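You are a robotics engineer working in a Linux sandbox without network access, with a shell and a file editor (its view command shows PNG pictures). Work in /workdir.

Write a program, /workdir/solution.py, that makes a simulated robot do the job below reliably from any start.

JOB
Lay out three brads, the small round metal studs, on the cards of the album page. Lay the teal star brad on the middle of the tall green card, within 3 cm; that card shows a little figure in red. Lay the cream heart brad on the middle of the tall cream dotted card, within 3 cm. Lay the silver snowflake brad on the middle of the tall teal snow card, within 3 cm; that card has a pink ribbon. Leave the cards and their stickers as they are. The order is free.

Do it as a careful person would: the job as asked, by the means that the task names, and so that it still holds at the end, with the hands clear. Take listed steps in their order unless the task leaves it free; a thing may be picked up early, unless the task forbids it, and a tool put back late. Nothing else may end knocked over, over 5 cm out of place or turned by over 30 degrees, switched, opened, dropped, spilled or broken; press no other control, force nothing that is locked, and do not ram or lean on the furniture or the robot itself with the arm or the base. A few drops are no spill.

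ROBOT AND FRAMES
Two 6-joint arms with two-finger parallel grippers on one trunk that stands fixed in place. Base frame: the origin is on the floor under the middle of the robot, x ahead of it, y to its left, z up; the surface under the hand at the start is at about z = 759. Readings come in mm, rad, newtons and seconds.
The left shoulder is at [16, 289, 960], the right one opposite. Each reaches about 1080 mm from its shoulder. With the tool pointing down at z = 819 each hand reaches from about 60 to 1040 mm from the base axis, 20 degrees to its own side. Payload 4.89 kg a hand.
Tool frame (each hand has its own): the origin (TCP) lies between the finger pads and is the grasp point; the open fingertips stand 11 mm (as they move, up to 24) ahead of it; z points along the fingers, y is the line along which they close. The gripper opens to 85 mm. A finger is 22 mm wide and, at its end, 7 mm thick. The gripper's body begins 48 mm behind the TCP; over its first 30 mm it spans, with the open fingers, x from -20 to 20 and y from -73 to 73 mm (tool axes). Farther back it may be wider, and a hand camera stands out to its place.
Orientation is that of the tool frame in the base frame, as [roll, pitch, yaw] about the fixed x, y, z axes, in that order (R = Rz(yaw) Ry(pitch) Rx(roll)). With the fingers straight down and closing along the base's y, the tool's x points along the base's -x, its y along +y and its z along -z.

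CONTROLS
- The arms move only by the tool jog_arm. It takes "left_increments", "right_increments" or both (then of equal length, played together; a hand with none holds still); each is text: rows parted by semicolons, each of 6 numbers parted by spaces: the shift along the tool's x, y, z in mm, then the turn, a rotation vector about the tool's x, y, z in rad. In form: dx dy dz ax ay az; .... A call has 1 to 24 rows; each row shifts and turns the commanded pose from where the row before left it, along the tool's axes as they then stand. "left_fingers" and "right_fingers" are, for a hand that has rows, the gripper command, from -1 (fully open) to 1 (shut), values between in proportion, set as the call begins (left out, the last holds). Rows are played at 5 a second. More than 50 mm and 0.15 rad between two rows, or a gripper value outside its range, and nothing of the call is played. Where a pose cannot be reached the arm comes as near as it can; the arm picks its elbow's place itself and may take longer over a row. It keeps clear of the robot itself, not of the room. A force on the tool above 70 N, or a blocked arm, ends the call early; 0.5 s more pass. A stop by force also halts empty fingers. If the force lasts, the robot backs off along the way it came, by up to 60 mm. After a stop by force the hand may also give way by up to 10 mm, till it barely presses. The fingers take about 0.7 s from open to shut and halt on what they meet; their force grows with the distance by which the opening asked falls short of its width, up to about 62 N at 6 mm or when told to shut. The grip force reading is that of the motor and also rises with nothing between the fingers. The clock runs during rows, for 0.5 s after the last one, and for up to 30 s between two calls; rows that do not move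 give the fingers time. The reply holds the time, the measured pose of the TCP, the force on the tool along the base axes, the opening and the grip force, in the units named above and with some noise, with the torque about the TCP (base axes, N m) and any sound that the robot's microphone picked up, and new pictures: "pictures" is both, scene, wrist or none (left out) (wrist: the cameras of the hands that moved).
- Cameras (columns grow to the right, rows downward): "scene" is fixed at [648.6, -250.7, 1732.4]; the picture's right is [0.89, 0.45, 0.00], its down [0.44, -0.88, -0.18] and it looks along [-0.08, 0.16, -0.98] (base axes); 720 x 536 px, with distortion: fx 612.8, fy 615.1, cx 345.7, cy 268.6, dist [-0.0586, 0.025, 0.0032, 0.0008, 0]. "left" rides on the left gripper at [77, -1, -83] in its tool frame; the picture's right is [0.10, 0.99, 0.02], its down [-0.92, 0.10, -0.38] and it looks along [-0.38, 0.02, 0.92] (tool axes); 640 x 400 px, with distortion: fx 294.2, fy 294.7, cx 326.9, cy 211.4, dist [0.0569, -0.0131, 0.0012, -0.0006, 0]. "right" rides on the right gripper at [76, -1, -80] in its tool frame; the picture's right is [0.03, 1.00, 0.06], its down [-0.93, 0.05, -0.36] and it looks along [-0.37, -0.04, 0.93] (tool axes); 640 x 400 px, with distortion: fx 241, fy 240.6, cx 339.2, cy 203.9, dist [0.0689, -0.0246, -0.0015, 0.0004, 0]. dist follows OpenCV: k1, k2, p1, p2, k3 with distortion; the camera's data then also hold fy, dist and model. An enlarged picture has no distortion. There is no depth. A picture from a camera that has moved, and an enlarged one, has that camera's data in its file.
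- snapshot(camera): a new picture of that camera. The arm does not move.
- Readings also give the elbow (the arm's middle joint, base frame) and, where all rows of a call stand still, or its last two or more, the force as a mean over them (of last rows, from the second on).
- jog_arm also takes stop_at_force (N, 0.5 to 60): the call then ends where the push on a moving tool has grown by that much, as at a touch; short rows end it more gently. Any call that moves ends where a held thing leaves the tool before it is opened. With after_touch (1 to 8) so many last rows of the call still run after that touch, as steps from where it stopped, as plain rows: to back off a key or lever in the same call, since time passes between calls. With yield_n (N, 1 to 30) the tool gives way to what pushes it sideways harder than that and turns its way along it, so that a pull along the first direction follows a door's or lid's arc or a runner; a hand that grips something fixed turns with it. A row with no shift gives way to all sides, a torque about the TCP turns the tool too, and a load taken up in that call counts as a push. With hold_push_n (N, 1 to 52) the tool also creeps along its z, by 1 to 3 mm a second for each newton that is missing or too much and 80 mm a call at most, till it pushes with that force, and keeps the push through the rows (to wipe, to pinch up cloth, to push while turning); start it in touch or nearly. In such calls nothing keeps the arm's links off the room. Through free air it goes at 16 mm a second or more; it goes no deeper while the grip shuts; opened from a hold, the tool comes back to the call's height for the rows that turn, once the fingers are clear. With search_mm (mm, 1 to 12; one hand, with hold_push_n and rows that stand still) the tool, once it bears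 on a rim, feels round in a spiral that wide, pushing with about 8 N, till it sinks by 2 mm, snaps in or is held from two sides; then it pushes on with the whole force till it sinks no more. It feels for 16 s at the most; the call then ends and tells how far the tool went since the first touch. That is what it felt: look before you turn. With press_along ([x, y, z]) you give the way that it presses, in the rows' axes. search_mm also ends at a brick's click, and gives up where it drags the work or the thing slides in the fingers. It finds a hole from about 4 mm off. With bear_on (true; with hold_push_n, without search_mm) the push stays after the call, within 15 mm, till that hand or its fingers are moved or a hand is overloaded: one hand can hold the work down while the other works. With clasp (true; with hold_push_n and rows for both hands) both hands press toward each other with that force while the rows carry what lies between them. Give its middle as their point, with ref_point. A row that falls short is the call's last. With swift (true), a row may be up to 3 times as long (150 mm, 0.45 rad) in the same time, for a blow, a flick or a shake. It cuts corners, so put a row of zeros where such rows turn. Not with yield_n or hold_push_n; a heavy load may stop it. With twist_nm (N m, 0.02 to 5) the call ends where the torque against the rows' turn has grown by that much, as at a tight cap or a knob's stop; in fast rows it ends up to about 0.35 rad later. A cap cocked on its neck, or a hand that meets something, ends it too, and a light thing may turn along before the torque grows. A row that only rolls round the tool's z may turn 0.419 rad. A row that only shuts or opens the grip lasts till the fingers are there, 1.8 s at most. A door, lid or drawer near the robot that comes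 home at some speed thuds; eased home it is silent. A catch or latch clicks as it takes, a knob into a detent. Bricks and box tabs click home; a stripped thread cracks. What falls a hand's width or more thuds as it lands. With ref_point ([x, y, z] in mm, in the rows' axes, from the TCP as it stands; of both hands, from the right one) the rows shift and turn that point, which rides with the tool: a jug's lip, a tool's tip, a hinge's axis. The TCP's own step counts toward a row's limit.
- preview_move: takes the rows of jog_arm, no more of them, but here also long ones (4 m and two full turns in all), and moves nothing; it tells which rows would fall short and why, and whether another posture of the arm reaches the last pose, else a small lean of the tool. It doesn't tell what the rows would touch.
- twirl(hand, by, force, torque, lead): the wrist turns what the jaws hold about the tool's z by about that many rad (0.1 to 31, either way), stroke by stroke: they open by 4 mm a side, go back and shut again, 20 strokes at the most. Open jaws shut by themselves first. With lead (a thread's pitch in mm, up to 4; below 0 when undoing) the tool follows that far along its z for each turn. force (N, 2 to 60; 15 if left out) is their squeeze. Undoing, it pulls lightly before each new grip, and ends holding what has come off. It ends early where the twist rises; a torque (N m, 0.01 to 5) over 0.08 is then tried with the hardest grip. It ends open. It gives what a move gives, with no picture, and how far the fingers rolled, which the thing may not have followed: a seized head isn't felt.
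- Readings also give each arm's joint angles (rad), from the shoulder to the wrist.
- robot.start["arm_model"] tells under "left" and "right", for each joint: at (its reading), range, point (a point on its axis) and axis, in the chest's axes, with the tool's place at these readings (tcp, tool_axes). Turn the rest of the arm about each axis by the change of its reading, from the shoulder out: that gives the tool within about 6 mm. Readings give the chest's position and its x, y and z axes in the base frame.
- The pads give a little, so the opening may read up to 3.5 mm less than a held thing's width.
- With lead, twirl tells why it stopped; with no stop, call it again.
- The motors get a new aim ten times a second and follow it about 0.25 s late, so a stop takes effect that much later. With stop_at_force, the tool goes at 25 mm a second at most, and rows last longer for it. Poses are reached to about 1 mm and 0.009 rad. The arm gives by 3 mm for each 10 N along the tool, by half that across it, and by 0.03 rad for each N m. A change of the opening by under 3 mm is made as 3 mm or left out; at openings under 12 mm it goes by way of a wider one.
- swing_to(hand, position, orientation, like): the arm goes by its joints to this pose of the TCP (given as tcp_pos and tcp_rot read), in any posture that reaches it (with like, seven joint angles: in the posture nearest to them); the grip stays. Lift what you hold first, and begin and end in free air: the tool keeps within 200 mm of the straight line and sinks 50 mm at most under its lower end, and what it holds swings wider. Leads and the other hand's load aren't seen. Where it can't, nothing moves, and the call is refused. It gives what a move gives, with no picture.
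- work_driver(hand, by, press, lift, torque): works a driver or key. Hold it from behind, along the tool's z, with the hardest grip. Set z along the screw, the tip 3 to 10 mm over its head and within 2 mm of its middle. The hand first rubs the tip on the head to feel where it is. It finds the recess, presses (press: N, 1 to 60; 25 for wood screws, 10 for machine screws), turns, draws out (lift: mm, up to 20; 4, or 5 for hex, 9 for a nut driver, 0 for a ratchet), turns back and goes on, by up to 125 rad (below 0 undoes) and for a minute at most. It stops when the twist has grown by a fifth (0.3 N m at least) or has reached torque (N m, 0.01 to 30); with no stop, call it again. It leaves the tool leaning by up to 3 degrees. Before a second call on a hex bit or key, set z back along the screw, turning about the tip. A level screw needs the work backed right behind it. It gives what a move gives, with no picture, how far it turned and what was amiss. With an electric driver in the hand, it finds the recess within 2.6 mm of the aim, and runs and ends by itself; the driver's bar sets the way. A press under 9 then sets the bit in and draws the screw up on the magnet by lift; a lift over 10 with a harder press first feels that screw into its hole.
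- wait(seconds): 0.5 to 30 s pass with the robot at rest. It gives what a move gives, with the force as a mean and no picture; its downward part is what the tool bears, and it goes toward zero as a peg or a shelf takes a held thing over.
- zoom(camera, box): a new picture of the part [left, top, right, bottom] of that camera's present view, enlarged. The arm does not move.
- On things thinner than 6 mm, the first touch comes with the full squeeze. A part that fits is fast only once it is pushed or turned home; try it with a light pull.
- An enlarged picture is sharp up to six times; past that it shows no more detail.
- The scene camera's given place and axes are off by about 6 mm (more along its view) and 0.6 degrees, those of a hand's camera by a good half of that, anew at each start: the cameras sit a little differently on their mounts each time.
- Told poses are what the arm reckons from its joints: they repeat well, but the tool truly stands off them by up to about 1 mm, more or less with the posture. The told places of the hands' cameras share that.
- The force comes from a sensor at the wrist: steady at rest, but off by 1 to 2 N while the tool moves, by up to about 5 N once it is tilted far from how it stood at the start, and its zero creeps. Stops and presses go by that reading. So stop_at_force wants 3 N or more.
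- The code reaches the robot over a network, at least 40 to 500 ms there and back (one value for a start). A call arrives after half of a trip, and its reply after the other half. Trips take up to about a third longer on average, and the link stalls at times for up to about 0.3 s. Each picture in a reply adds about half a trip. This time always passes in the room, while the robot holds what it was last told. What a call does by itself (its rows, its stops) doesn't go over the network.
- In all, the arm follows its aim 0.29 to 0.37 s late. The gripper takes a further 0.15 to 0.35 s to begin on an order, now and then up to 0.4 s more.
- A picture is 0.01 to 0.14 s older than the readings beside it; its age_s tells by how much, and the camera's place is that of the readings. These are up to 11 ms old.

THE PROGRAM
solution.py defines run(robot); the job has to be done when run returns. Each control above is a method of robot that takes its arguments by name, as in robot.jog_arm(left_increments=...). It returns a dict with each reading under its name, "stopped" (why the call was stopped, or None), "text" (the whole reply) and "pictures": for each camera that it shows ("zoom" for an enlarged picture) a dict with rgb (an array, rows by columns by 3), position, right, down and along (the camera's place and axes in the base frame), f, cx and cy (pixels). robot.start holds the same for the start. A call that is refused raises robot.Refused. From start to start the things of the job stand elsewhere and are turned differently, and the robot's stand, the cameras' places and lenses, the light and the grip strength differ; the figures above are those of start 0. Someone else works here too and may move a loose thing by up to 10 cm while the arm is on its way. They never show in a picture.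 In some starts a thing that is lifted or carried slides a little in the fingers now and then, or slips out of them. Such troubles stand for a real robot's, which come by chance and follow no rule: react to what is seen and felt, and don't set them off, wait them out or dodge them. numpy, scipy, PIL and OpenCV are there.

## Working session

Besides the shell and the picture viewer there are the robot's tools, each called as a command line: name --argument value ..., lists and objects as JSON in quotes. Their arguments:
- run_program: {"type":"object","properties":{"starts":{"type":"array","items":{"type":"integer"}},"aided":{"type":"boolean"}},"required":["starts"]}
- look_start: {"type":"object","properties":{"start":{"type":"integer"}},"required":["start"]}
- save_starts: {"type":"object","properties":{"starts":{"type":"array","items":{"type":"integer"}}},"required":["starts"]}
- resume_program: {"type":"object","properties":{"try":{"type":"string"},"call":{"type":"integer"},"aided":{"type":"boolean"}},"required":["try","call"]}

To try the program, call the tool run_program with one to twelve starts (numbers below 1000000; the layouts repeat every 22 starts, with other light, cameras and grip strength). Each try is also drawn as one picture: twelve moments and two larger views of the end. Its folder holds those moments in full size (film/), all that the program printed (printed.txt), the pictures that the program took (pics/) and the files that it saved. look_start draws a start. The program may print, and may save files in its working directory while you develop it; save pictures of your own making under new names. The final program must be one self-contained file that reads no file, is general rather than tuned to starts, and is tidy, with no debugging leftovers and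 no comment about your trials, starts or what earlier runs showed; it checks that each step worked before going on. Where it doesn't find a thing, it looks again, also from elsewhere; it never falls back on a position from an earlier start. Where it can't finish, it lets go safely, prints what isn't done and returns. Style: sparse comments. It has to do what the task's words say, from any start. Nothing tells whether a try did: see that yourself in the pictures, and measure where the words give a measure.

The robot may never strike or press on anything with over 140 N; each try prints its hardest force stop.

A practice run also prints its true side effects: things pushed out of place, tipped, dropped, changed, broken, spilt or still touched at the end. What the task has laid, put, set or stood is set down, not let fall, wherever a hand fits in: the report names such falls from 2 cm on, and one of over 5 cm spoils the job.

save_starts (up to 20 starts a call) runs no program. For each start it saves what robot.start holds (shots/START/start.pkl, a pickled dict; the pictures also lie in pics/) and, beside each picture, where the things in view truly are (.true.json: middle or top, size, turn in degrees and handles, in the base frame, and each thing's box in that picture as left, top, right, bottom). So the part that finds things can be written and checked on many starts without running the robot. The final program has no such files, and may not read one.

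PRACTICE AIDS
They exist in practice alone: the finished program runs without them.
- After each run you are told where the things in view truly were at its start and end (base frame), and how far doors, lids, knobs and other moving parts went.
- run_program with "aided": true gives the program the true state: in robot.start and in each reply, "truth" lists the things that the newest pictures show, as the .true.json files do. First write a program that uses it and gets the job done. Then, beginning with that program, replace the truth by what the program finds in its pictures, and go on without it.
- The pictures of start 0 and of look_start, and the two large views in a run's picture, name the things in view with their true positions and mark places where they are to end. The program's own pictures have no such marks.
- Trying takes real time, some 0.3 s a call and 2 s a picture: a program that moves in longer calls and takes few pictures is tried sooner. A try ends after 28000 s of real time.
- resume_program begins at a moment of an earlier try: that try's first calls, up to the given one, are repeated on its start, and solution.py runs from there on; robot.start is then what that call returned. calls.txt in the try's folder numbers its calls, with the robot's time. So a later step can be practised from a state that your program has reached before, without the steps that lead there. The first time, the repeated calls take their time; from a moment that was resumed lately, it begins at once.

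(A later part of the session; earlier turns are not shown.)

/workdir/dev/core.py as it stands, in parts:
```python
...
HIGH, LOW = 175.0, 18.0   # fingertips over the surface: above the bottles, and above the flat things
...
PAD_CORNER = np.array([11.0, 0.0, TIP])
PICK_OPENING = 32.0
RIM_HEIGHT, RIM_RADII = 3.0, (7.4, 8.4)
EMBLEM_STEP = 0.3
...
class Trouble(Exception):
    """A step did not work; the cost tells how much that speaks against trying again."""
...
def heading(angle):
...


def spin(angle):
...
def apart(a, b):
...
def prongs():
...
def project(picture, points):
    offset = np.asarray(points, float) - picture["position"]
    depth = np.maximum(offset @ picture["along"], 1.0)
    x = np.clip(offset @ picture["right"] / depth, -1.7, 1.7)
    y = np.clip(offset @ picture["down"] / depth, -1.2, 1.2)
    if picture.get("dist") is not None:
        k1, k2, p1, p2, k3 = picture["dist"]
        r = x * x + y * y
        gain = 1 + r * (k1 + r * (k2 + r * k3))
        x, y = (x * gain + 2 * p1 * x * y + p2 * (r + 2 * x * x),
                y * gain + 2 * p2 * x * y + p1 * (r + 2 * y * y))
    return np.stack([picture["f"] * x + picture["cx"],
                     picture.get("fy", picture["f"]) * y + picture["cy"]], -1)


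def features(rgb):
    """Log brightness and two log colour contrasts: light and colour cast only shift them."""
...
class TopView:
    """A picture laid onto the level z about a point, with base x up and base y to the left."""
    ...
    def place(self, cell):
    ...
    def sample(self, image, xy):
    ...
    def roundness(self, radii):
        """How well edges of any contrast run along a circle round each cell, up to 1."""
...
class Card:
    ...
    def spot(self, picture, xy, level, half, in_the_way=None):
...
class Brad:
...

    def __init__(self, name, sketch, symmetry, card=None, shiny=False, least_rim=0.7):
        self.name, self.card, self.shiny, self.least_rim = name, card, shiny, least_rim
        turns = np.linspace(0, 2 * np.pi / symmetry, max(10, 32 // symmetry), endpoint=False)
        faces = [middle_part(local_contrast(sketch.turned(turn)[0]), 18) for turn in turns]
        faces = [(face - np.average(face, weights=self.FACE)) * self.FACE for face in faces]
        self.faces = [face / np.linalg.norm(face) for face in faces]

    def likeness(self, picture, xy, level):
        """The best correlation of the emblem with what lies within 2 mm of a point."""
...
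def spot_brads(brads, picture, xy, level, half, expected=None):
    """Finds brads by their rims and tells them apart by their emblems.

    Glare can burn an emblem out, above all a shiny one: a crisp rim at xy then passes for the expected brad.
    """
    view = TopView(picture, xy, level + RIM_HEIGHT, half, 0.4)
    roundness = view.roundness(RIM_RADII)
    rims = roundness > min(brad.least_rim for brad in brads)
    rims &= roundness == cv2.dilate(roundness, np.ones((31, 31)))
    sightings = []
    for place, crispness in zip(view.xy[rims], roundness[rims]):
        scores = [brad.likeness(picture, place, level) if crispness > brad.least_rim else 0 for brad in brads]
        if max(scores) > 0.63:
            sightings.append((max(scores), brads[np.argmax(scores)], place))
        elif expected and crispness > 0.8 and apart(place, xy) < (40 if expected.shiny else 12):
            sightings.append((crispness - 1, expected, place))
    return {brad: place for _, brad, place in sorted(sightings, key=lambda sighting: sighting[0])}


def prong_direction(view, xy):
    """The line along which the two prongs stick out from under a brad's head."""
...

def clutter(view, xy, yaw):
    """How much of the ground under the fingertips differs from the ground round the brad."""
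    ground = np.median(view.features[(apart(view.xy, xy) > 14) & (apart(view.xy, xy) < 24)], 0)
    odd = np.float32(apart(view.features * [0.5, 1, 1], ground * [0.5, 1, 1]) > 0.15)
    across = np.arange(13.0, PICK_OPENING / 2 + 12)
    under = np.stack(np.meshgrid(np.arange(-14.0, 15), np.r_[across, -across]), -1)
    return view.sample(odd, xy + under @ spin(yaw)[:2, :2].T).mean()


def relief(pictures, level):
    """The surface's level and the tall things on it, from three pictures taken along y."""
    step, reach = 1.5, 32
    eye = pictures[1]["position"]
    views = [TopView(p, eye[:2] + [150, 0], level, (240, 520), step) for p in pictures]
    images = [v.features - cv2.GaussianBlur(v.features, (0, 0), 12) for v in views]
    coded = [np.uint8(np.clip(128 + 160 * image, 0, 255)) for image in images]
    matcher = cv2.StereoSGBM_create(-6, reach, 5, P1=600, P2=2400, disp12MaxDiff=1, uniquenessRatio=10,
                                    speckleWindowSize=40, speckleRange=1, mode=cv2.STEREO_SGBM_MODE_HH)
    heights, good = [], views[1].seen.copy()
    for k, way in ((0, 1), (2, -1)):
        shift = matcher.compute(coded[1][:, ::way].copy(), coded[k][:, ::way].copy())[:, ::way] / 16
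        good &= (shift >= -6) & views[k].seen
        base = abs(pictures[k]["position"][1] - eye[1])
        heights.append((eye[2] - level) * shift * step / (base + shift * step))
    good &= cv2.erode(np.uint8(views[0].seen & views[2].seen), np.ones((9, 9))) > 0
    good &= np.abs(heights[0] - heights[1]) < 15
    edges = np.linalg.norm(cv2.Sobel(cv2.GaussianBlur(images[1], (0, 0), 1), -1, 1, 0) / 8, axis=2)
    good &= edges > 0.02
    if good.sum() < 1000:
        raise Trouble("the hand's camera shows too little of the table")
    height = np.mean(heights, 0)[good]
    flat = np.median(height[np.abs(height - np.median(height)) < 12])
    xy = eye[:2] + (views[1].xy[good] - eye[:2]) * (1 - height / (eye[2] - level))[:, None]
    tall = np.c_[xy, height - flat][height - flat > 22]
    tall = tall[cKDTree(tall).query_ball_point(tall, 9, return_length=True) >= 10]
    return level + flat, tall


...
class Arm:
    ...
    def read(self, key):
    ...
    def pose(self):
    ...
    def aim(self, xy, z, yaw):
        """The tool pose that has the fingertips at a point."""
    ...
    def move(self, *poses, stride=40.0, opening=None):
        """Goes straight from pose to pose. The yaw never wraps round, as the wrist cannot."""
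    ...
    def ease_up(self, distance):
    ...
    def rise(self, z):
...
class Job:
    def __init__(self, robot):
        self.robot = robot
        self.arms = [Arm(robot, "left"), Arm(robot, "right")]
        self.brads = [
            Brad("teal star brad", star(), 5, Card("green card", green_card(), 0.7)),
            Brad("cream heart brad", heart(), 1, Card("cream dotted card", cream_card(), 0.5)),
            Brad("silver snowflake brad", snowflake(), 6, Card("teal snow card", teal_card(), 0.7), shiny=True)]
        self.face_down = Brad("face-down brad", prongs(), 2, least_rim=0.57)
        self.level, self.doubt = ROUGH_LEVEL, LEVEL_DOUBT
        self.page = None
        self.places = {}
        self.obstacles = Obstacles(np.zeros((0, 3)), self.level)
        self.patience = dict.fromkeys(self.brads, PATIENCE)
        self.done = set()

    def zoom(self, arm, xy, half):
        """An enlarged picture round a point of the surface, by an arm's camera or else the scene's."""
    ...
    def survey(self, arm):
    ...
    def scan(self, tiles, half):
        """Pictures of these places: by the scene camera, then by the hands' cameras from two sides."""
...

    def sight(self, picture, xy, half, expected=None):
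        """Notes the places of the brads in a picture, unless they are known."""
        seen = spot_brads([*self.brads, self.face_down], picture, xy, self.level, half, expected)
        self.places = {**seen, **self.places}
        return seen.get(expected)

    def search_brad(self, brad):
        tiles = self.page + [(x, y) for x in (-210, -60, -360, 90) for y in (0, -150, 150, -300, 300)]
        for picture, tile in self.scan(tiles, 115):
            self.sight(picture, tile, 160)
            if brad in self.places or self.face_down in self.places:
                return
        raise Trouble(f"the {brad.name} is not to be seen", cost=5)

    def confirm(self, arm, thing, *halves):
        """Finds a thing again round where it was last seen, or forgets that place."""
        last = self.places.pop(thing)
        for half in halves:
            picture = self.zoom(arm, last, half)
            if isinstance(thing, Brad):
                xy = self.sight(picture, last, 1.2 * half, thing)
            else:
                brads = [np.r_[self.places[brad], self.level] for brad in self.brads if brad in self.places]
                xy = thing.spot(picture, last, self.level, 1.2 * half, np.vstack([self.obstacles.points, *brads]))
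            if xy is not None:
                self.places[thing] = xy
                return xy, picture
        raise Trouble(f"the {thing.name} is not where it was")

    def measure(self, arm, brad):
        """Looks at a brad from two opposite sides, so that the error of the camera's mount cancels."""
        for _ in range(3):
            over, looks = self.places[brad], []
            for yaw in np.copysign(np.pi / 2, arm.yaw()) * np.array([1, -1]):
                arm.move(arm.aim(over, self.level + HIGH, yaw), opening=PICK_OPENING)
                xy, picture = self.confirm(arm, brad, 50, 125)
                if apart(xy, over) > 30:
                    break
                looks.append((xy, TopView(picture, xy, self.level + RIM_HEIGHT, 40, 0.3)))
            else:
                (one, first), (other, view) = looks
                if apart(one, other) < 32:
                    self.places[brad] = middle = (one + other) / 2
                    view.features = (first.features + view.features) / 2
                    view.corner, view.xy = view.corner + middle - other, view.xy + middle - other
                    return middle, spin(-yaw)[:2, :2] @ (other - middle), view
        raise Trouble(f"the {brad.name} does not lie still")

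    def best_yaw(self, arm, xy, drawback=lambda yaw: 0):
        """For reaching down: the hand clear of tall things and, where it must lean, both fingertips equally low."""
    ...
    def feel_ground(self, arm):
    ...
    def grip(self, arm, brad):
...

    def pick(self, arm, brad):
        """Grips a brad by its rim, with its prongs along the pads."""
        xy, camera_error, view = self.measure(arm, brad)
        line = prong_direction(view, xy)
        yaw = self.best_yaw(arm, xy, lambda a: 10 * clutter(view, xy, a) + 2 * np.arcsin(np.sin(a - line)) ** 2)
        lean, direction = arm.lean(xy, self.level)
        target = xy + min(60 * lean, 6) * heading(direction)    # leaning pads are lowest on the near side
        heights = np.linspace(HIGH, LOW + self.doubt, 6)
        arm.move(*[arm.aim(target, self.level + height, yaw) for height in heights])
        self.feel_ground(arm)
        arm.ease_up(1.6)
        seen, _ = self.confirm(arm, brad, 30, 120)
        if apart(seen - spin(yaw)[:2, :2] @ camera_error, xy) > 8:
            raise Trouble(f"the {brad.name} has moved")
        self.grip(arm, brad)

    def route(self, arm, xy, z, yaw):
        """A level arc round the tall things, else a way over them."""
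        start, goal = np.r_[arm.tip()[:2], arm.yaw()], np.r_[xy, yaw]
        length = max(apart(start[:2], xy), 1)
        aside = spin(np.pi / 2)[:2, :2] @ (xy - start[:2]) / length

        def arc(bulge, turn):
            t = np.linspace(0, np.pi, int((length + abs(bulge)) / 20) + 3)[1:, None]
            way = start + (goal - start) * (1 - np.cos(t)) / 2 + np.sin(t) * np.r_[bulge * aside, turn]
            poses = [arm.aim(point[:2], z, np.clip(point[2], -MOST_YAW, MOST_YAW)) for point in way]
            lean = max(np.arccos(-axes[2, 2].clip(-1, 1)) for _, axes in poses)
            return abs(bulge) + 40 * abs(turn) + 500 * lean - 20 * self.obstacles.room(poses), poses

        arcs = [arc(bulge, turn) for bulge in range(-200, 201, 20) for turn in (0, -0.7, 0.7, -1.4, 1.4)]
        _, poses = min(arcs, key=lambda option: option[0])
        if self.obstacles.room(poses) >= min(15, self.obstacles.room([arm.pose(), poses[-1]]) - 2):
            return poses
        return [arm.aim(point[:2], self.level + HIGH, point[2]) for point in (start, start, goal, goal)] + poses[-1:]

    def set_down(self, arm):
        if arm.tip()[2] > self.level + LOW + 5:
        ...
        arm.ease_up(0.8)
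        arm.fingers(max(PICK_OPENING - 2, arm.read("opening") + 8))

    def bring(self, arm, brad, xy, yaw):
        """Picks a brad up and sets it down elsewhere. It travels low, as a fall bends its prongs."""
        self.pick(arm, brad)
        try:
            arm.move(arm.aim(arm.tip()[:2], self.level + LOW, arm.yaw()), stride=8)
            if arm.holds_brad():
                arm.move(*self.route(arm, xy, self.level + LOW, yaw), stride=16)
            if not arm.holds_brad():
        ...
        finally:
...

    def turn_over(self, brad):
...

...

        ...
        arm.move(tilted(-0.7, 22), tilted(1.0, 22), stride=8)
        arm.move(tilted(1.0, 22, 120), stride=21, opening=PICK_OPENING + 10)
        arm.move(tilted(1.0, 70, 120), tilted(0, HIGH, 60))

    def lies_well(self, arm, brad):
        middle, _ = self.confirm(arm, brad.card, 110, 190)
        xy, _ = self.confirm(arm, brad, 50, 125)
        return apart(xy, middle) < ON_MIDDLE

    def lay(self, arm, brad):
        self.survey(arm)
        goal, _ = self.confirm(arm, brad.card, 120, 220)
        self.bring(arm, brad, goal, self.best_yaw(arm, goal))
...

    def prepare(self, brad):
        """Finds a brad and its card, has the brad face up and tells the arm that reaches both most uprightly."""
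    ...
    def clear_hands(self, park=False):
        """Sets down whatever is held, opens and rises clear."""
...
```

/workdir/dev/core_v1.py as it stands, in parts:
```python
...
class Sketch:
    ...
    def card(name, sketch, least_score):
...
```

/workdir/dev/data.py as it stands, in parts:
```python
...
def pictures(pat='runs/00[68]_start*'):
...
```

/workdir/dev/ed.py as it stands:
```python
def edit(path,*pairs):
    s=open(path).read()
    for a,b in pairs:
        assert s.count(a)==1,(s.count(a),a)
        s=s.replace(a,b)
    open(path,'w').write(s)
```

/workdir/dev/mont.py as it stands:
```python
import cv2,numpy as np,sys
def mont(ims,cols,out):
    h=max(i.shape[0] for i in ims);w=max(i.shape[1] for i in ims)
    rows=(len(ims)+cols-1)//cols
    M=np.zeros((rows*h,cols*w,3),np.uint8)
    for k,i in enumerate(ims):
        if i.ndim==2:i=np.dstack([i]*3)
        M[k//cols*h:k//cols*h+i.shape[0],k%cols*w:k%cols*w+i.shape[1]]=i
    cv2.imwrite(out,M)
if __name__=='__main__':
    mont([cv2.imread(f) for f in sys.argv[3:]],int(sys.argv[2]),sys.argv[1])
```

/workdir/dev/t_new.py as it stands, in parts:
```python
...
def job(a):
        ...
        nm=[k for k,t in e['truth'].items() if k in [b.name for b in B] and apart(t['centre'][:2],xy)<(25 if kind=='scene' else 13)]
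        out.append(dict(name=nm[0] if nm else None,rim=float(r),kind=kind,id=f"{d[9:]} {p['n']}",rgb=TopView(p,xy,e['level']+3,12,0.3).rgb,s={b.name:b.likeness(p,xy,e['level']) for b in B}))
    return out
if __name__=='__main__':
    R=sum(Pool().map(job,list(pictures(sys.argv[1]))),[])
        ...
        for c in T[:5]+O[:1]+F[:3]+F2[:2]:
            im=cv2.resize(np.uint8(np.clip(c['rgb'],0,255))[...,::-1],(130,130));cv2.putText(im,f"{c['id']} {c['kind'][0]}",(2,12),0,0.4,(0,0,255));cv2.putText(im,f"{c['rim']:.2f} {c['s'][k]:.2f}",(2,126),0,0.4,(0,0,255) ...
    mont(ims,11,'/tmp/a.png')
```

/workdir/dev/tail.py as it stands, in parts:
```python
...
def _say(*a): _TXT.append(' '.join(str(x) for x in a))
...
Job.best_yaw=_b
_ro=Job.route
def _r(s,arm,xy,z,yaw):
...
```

View /tmp/a.png

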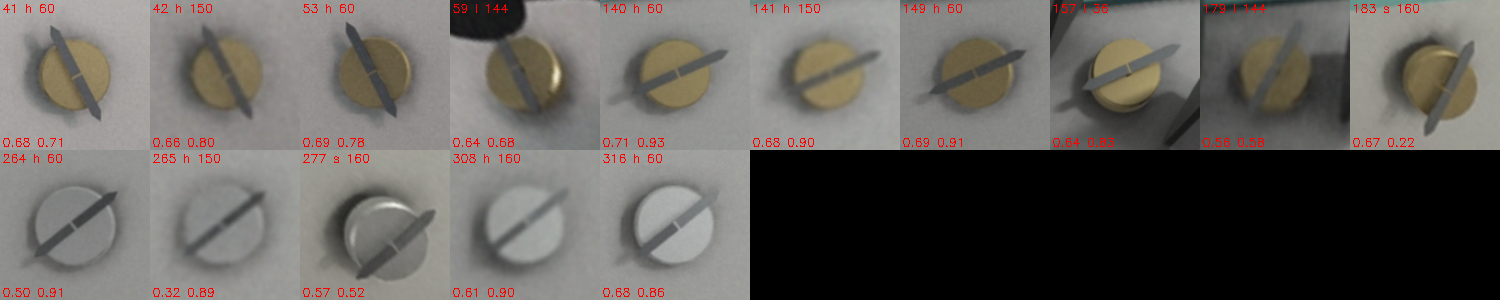

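```bash
cd /workdir/dev && cat > t_back2.py <<'E'
from data import *
from core import *
from multiprocessing import Pool
cv2.setNumThreads(1)
B=Brad('back',prongs(),2)
def job(a):
    d,e,p=a;out=[]
    if np.ndim(e['half']):return out
    h=p['position'][2]-e['level']
    kind='scene' if p['cam']=='scene' else ('low' if h<170 else 'high' if h<380 else 'far')
    if kind=='far':return out
    v=TopView(p,e['xy'],e['level']+3,e['half'],0.4);S=v.roundness((7.5,8.3,9.0))
    m=(S>0.42)&(S==cv2.dilate(S,np.ones((31,31))))
    for xy,r in zip(v.xy[m],S[m]):
        nm=[k if t['tilt']<90 else 'back' for k,t in e['truth'].items() if k.endswith('brad') and apart(t['centre'][:2],xy)<(25 if kind=='scene' else 15)]
        s=B.likeness(p,xy,e['level'])
        out.append(dict(name=nm[0] if nm else None,rim=float(r),kind=kind,id=f"{d[9:]} {p['n']}",rgb=TopView(p,xy,e['level']+3,16,0.3).rgb if s>.5 else None,s=s))
    return out
if __name__=='__main__':
    A=[a for a in pictures(sys.argv[1]) if a[2]['n']<(200 if '013' not in a[0] else 330)]
    R=sum(Pool().map(job,A),[]);print(len(A),len(R))
    R=[c for c in R if c['s']>.55]
    T=sorted([c for c in R if c['name']=='back'],key=lambda c:c['s']+c['rim'])
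    F=sorted([c for c in R if c['name']!='back'],key=lambda c:-c['s']-c['rim']);ims=[]
    for c in T[:11]+F[:22]:
        im=cv2.resize(np.uint8(np.clip(c['rgb'],0,255))[...,::-1],(130,130));cv2.putText(im,f"{c['id']} {c['kind'][0]}",(2,12),0,0.4,(0,0,255));cv2.putText(im,f"{c['rim']:.2f} {c['s']:.2f}",(2,126),0,0.45,(0,0,255));ims.append(im)
    mont(ims,11,'/tmp/a.png')
E
time python t_back2.py 'runs/0[01][923]_start*'
```

```text
340 1647
real	0m35.777s
user	0m57.437s
sys	0m3.319s
```

View /tmp/a.png

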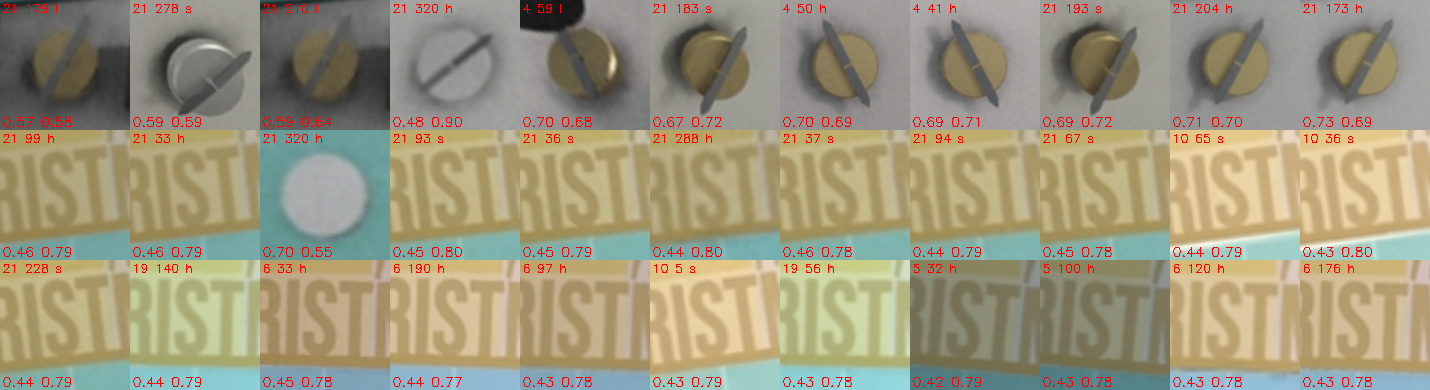

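```bash
cd /workdir/dev && cat > /tmp/e.py <<'E'
import sys;sys.path.insert(0,'/workdir/dev')
from ed import edit
P='/workdir/dev/core.py'
def between(a,b,P=P): 
    s=open(P).read();i=s.index(a);return s[i:s.index(b,i)] if b else s[i:]
edit(P,
('(7.4, 8.4)','(7.5, 8.6)'),('least_rim=0.57','least_rim=0.43'),('PICK_OPENING = 32.0','PICK_OPENING = 27.0'),
('if max(scores) > 0.63:','if max(scores) > max(0.63, 1.31 - crispness):'),
('''        elif expected and crispness > 0.8 and apart(place, xy) < (40 if expected.shiny else 12):
            sightings.append((crispness - 1, expected, place))''','''        elif expected and crispness > expected.least_rim + 0.1 and apart(place, xy) < expected.slack:
            sightings.append((crispness - 1, expected, place))'''),
('card=None, shiny=False, least_rim=0.7):\n        self.name, self.card, self.shiny, self.least_rim = name, card, shiny, least_rim','card=None, slack=12, least_rim=0.7):\n        self.name, self.card, self.slack, self.least_rim = name, card, slack, least_rim'),
('shiny=True','slack=40'),
('Glare can burn an emblem out, above all a shiny one: a crisp rim at xy then passes for the expected brad.','Glare can burn an emblem out: a crisp rim within its slack of xy then passes for the expected brad.'),
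(between('def clutter','def relief'),'''def clutter_map(view, xy):
    """Marks what differs from the ground round a brad, and so may stand higher."""
    distance = apart(view.xy, xy)
    ground = np.median(view.features[(distance > 14) & (distance < 22)], 0)
    odd = (apart(view.features * [0.5, 1, 1], ground * [0.5, 1, 1]) > 0.15) & (distance > 14)
    return cv2.morphologyEx(np.float32(odd), cv2.MORPH_OPEN, np.ones((5, 5)))


def footprint(xy, yaw):
    """Points under the two fingertips."""
    across = np.arange(9.0, PICK_OPENING / 2 + 10)
    return xy + np.stack(np.meshgrid(np.arange(-13.0, 14), np.r_[across, -across]), -1) @ spin(yaw)[:2, :2].T


'''),
(between('    def sight(','    def measure'),'''    def sight(self, picture, xy, half, expected=None):
        """The brads in a picture. Those that were not known yet are noted."""
        seen = spot_brads([*self.brads, self.face_down], picture, xy, self.level, half, expected)
        for brad in seen.keys() & self.brads:
            self.places.setdefault(brad, seen[brad])
        return seen

    def search_brad(self, brad):
        tiles = self.page + [(x, y) for x in (-210, -60, -360, 90) for y in (0, -150, 150, -300, 300)]
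        seen = {}
        for picture, tile in self.scan(tiles, 115):
            seen.update(self.sight(picture, tile, 160))
            if brad in seen:
                return
        if self.face_down not in seen:
            raise Trouble(f"the {brad.name} is not to be seen", cost=5)
        self.places[self.face_down] = seen[self.face_down]

    def confirm_card(self, arm, card):
        """Finds a card again round where it was last seen, or forgets that place."""
        last = self.places.pop(card)
        brads = [np.r_[self.places[brad], self.level] for brad in self.brads if brad in self.places]
        for half in (115, 210):
            picture = self.zoom(arm, last, half)
            xy = card.spot(picture, last, self.level, 1.2 * half, np.vstack([self.obstacles.points, *brads]))
            if xy is not None:
                self.places[card] = xy
                return xy
        raise Trouble(f"the {card.name} is not where it was")

    def confirm_brad(self, arm, brad):
        """Finds a brad again round where it was last seen, or forgets that place."""
        last, seen = self.places.pop(brad), {}
        for half in (50, 125):
            picture = self.zoom(arm, last, half)
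            seen = {**self.sight(picture, last, 1.4 * half, brad), **seen}
            if brad in seen:
                self.places[brad] = seen[brad]
                return seen[brad], picture
        if self.face_down in seen:
            self.places[self.face_down] = seen[self.face_down]
            raise Trouble(f"the {brad.name} lies face down")
        raise Trouble(f"the {brad.name} is not where it was")

'''),
('xy, picture = self.confirm(arm, brad, 50, 125)','xy, picture = self.confirm_brad(arm, brad)'),
('middle, _ = self.confirm(arm, brad.card, 110, 190)','middle = self.confirm_card(arm, brad.card)'),
('xy, _ = self.confirm(arm, brad, 50, 125)','xy, _ = self.confirm_brad(arm, brad)'),
('goal, _ = self.confirm(arm, brad.card, 120, 220)','goal = self.confirm_card(arm, brad.card)'),
(between('    def pick(','    def route'),'''    def choose_grip(self, arm, brad, xy, view):
        """A yaw and a shift along the pads that have the prongs along them and the fingertips on bare ground."""
        line, clutter = prong_direction(view, xy), clutter_map(view, xy)
        lean, direction = arm.lean(xy, self.level)

        def cost(yaw, shift):
            askew = np.arcsin(np.sin(yaw - line)) ** 2 * (15 if brad is self.face_down else 1.5)
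            lowered = lean * shift * np.cos(yaw - direction)
            covered = view.sample(clutter, footprint(xy + shift * heading(yaw), yaw)).mean()
            return askew + 0.05 * abs(shift) - lowered + 4 * np.tanh(20 * covered)

        shifts = (0, -6, 6)
        yaw = self.best_yaw(arm, xy, lambda angle: min(cost(angle, shift) for shift in shifts))
        return yaw, min(shifts, key=lambda shift: cost(yaw, shift))

    def pick(self, arm, brad):
        """Grips a brad by its rim, and tells how far the pads' middle lies beyond it."""
        xy, camera_error, view = self.measure(arm, brad)
        yaw, shift = self.choose_grip(arm, brad, xy, view)
        heights = np.linspace(HIGH, LOW + self.doubt, 6)
        arm.move(*[arm.aim(xy + shift * heading(yaw), self.level + height, yaw) for height in heights])
        self.feel_ground(arm)
        arm.ease_up(1.6)
        seen, _ = self.confirm_brad(arm, brad)
        if apart(seen - spin(yaw)[:2, :2] @ camera_error, xy) > 8:
            raise Trouble(f"the {brad.name} has moved")
        self.grip(arm, brad)
        return shift

'''),
('        self.pick(arm, brad)\n        try:','        shift = self.pick(arm, brad)\n        try:'),
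('self.route(arm, xy, self.level + LOW, yaw), stride=16)','self.route(arm, xy + shift * heading(yaw), self.level + LOW, yaw), stride=20)'),
('max(PICK_OPENING - 2, arm','max(PICK_OPENING, arm'),
('opening=PICK_OPENING + 10','opening=PICK_OPENING + 15'),
)
edit('/workdir/dev/tail.py',('_ro=Job.route','''_cg=Job.choose_grip
def _c(s,*a):
    r=_cg(s,*a);_say('  grip %.0f shift %d'%(np.degrees(r[0])%180,r[1]));return r
Job.choose_grip=_c
_ro=Job.route'''))
E
python /tmp/e.py && cat > x3.py <<'E'


def run(robot):
    j=Job(robot);names=[b.name for b in j.brads]
    def T(tag,b,a):
        r=robot.snapshot(camera=a.name);t=_R['truth'][b.name]
        up=[(k[:12],v['foot_top_z'][1]-v['foot_top_z'][0]) for k,v in _R['truth'].items() if k.endswith('card') and v['foot_top_z'][1]-v['foot_top_z'][0]>1]
        print(tag,b.name.split()[1],t['centre'],t['tilt'],[v['now'] for k,v in _R['truth'].items() if k.startswith(b.name+' ')],a.read('opening'),up)
    cg=j.choose_grip
    for b in j.brads[:2]:
        for ask in (90,60):
          for tr in range(2):
            a=j.prepare(b);j.survey(a) if j.doubt else None
            j.choose_grip=lambda arm,brad,xy,view:((prong_direction(view,xy)+np.radians(ask)+np.pi/2)%np.pi-np.pi/2,6 if ask==60 else 0)
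            try:
                j.pick(a,b);a.ease_up(10);T(f'askew {ask}',b,a);j.clear_hands();break
            except Trouble as t: print('TROUBLE',t);j.clear_hands()
    j.choose_grip=cg
    for b in j.brads[:2]:
        a=j.prepare(b);goal=j.places[b.card]
        for k in range(6):
            try:
                a=j.prepare(b);j.pick(a,b);a.ease_up(17);T('held',b,a) if k else None
                a.move(*j.route(a,goal+[-30,10],j.level+LOW,k*0.6-1.5))
                p,R=a.pose();R=R@Rotation.from_euler('y',[0,.35,-.35][k%3]).as_matrix();a.move((p,R))
                a.move((p+[60,0,0],R),stride=12,opening=40);a.move(a.aim(p[:2],j.level+40,a.yaw()));a.rise(j.level+HIGH);T(f'dropped {k}',b,a)
            except Trouble as t: print('TROUBLE',t);T('   ',b,a);j.clear_hands()
E
cat core.py x3.py tail.py > ../solution.py
```

```text
(no output)
```

run_program --starts '[7]' --aided true

```text
start 7: the program ran to its end; ended at 656 s after 343 calls; force stops 0; side effects: none; picture: runs/014_start7/film.png
truly, at the start (base frame, mm): teal star brad middle [487.0, 16.0, 770.0], turned -24.0 degrees; green mouse card middle [669.0, 115.0, 768.0], turned -90.0 degrees; cream heart brad middle [554.0, 27.0, 770.0], turned -116.0 degrees; cream dotted card middle [825.0, 122.0, 768.0], turned -90.0 degrees; silver snowflake brad middle [534.0, -42.0, 770.0], turned -65.0 degrees; teal snow card middle [831.0, -86.0, 768.0], turned -90.0 degrees; dark grey cap middle [725.0, -242.0, 849.0], turned -90.0 degrees; white paint cap middle [543.0, -324.0, 847.0], turned -65.0 degrees; grey paint bottle middle [725.0, -242.0, 810.0], turned -90.0 degrees; red tip cap middle [683.0, -71.0, 890.0], turned -90.0 degrees; zigzag border cutout middle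 [643.0, -209.0, 768.0], turned -90.0 degrees; white paper label middle [689.0, -232.0, 768.0], turned -90.0 degrees; blue bell cutout middle [673.0, -188.0, 768.0], turned -90.0 degrees; large backing scrap middle [667.0, -184.0, 767.0], turned -90.0 degrees; grey snowflake cutout middle [693.0, -203.0, 767.0], turned -90.0 degrees; pink ticket cutout middle [704.0, -218.0, 767.0], turned -90.0 degrees
truly, at the end (base frame, mm): teal star brad middle [669.0, 125.0, 771.0], turned 75.0 degrees; green mouse card middle [669.0, 115.0, 768.0], turned -90.0 degrees; cream heart brad middle [828.0, 130.0, 771.0], turned -89.0 degrees; cream dotted card middle [826.0, 122.0, 768.0], turned -90.0 degrees; silver snowflake brad middle [534.0, -42.0, 770.0], turned -65.0 degrees; teal snow card middle [832.0, -86.0, 768.0], turned -90.0 degrees; cream heart brad long prong middle [828.0, 124.0, 768.0], turned to 91.3 degrees (shut 0.0, open 90.0); mint tab sticker middle [812.0, 56.0, 768.0], turned -90.0 degrees; shopping days sticker middle [889.0, 157.0, 768.0], turned -90.0 degrees; oval chipboard sticker middle [800.0, 32.0, 769.0], turned -90.0 degrees; bauble sticker middle [721.0, 128.0, 769.0], turned -90.0 degrees; scalloped sticker middle [723.0, 150.0, 768.0], turned -90.0 degrees; white snowflake card middle [789.0, 17.0, 768.0], turned -90.0 degrees; yellow framed card middle [865.0, 18.0, 768.0], turned -90.0 degrees; tiny paper heart middle [700.0, 111.0, 768.0], turned -90.0 degrees; white album page middle [751.0, 17.0, 767.0], turned -90.0 degrees
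truly, parts that move: inner red case latch turns from 0 (shut) to 80 (open) degrees: -0 at the start, -0 to -0 on the way, -0 at the end; circle punch lever turns from -15 (shut) to 1 (open) degrees: -15 at the start, -15 to -15 on the way, -15 at the end; silver snowflake brad long prong turns from 0 (shut) to 90 (open) degrees: 90 at the start, 90 to 90 on the way, 90 at the end; silver snowflake brad short prong turns from 0 (shut) to 90 (open) degrees: 90 at the start, 90 to 90 on the way, 90 at the end; cream heart brad long prong turns from 0 (shut) to 90 (open) degrees: 90 at the start, 90 to 91.3 on the way, 91.3 at the end; cream heart brad short prong turns from 0 (shut) to 90 (open) degrees: 90 at the start, 90 to 90.4 on the way, 90.4 at the end; teal star brad long prong turns from 0 (shut) to 90 (open) degrees: 90 at the start, 90 to 93.7 on the way, 92.9 at the end; teal star brad short prong turns from 0 (shut) to 90 (open) degrees: 90 at the start, 90 to 95 on the way, 95 at the end
TROUBLE the teal star brad is not where it was
askew 90 star [549.0, 70.0, 780.0] 0 [90.0, 90.0] 17.7 []
TROUBLE the fingers missed the teal star brad
left hand: stopped in row 3 (left hand): the held thing left the tool; the commanded pose is now the measured one
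TROUBLE the fingers missed the teal star brad
left hand: stopped in row 3 (left hand): the held thing left the tool; the commanded pose is now the measured one
askew 90 heart [554.0, 28.0, 780.0] 0 [90.0, 90.0] 16.1 []
askew 60 heart [555.0, 28.0, 780.0] 1 [90.7, 90.4] 16.1 []
dropped 0 star [660.0, 119.0, 771.0] 0 [93.7, 95.0] 40.0 []
held star [660.0, 119.0, 788.0] 0 [93.7, 95.0] 17.7 []
dropped 1 star [661.0, 122.0, 771.0] 0 [93.7, 95.0] 40.0 []
held star [661.0, 122.0, 788.0] 0 [93.7, 95.0] 17.2 []
dropped 2 star [693.0, 109.0, 771.0] 5 [93.7, 95.0] 40.0 []
held star [693.0, 108.0, 788.0] 5 [93.7, 95.0] 17.2 []
dropped 3 star [666.0, 114.0, 771.0] 0 [93.7, 95.0] 39.6 []
held star [667.0, 114.0, 788.0] 0 [92.9, 95.0] 17.2 []
dropped 4 star [649.0, 102.0, 771.0] 0 [92.9, 95.0] 40.0 []
held star [649.0, 103.0, 788.0] 0 [92.9, 95.0] 17.2 []
dropped 5 star [669.0, 125.0, 771.0] 0 [92.9, 95.0] 39.6 []
dropped 0 heart [822.0, 120.0, 771.0] 0 [91.3, 90.4] 40.5 []
TROUBLE the cream heart brad is not where it was
    heart [822.0, 120.0, 771.0] 0 [91.3, 90.4] 27.1 []
held heart [823.0, 120.0, 788.0] 0 [91.3, 90.4] 16.1 []
dropped 2 heart [827.0, 120.0, 771.0] 0 [91.3, 90.4] 40.5 []
held heart [827.0, 119.0, 788.0] 0 [91.3, 90.4] 16.1 []
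dropped 3 heart [824.0, 122.0, 771.0] 0 [91.3, 90.4] 40.5 []
held heart [825.0, 121.0, 788.0] 0 [91.3, 90.4] 16.1 []
dropped 4 heart [814.0, 115.0, 771.0] 0 [91.3, 90.4] 40.5 []
held heart [815.0, 114.0, 788.0] 0 [91.3, 90.4] 16.1 []
dropped 5 heart [828.0, 130.0, 771.0] 0 [91.3, 90.4] 40.5 []
```

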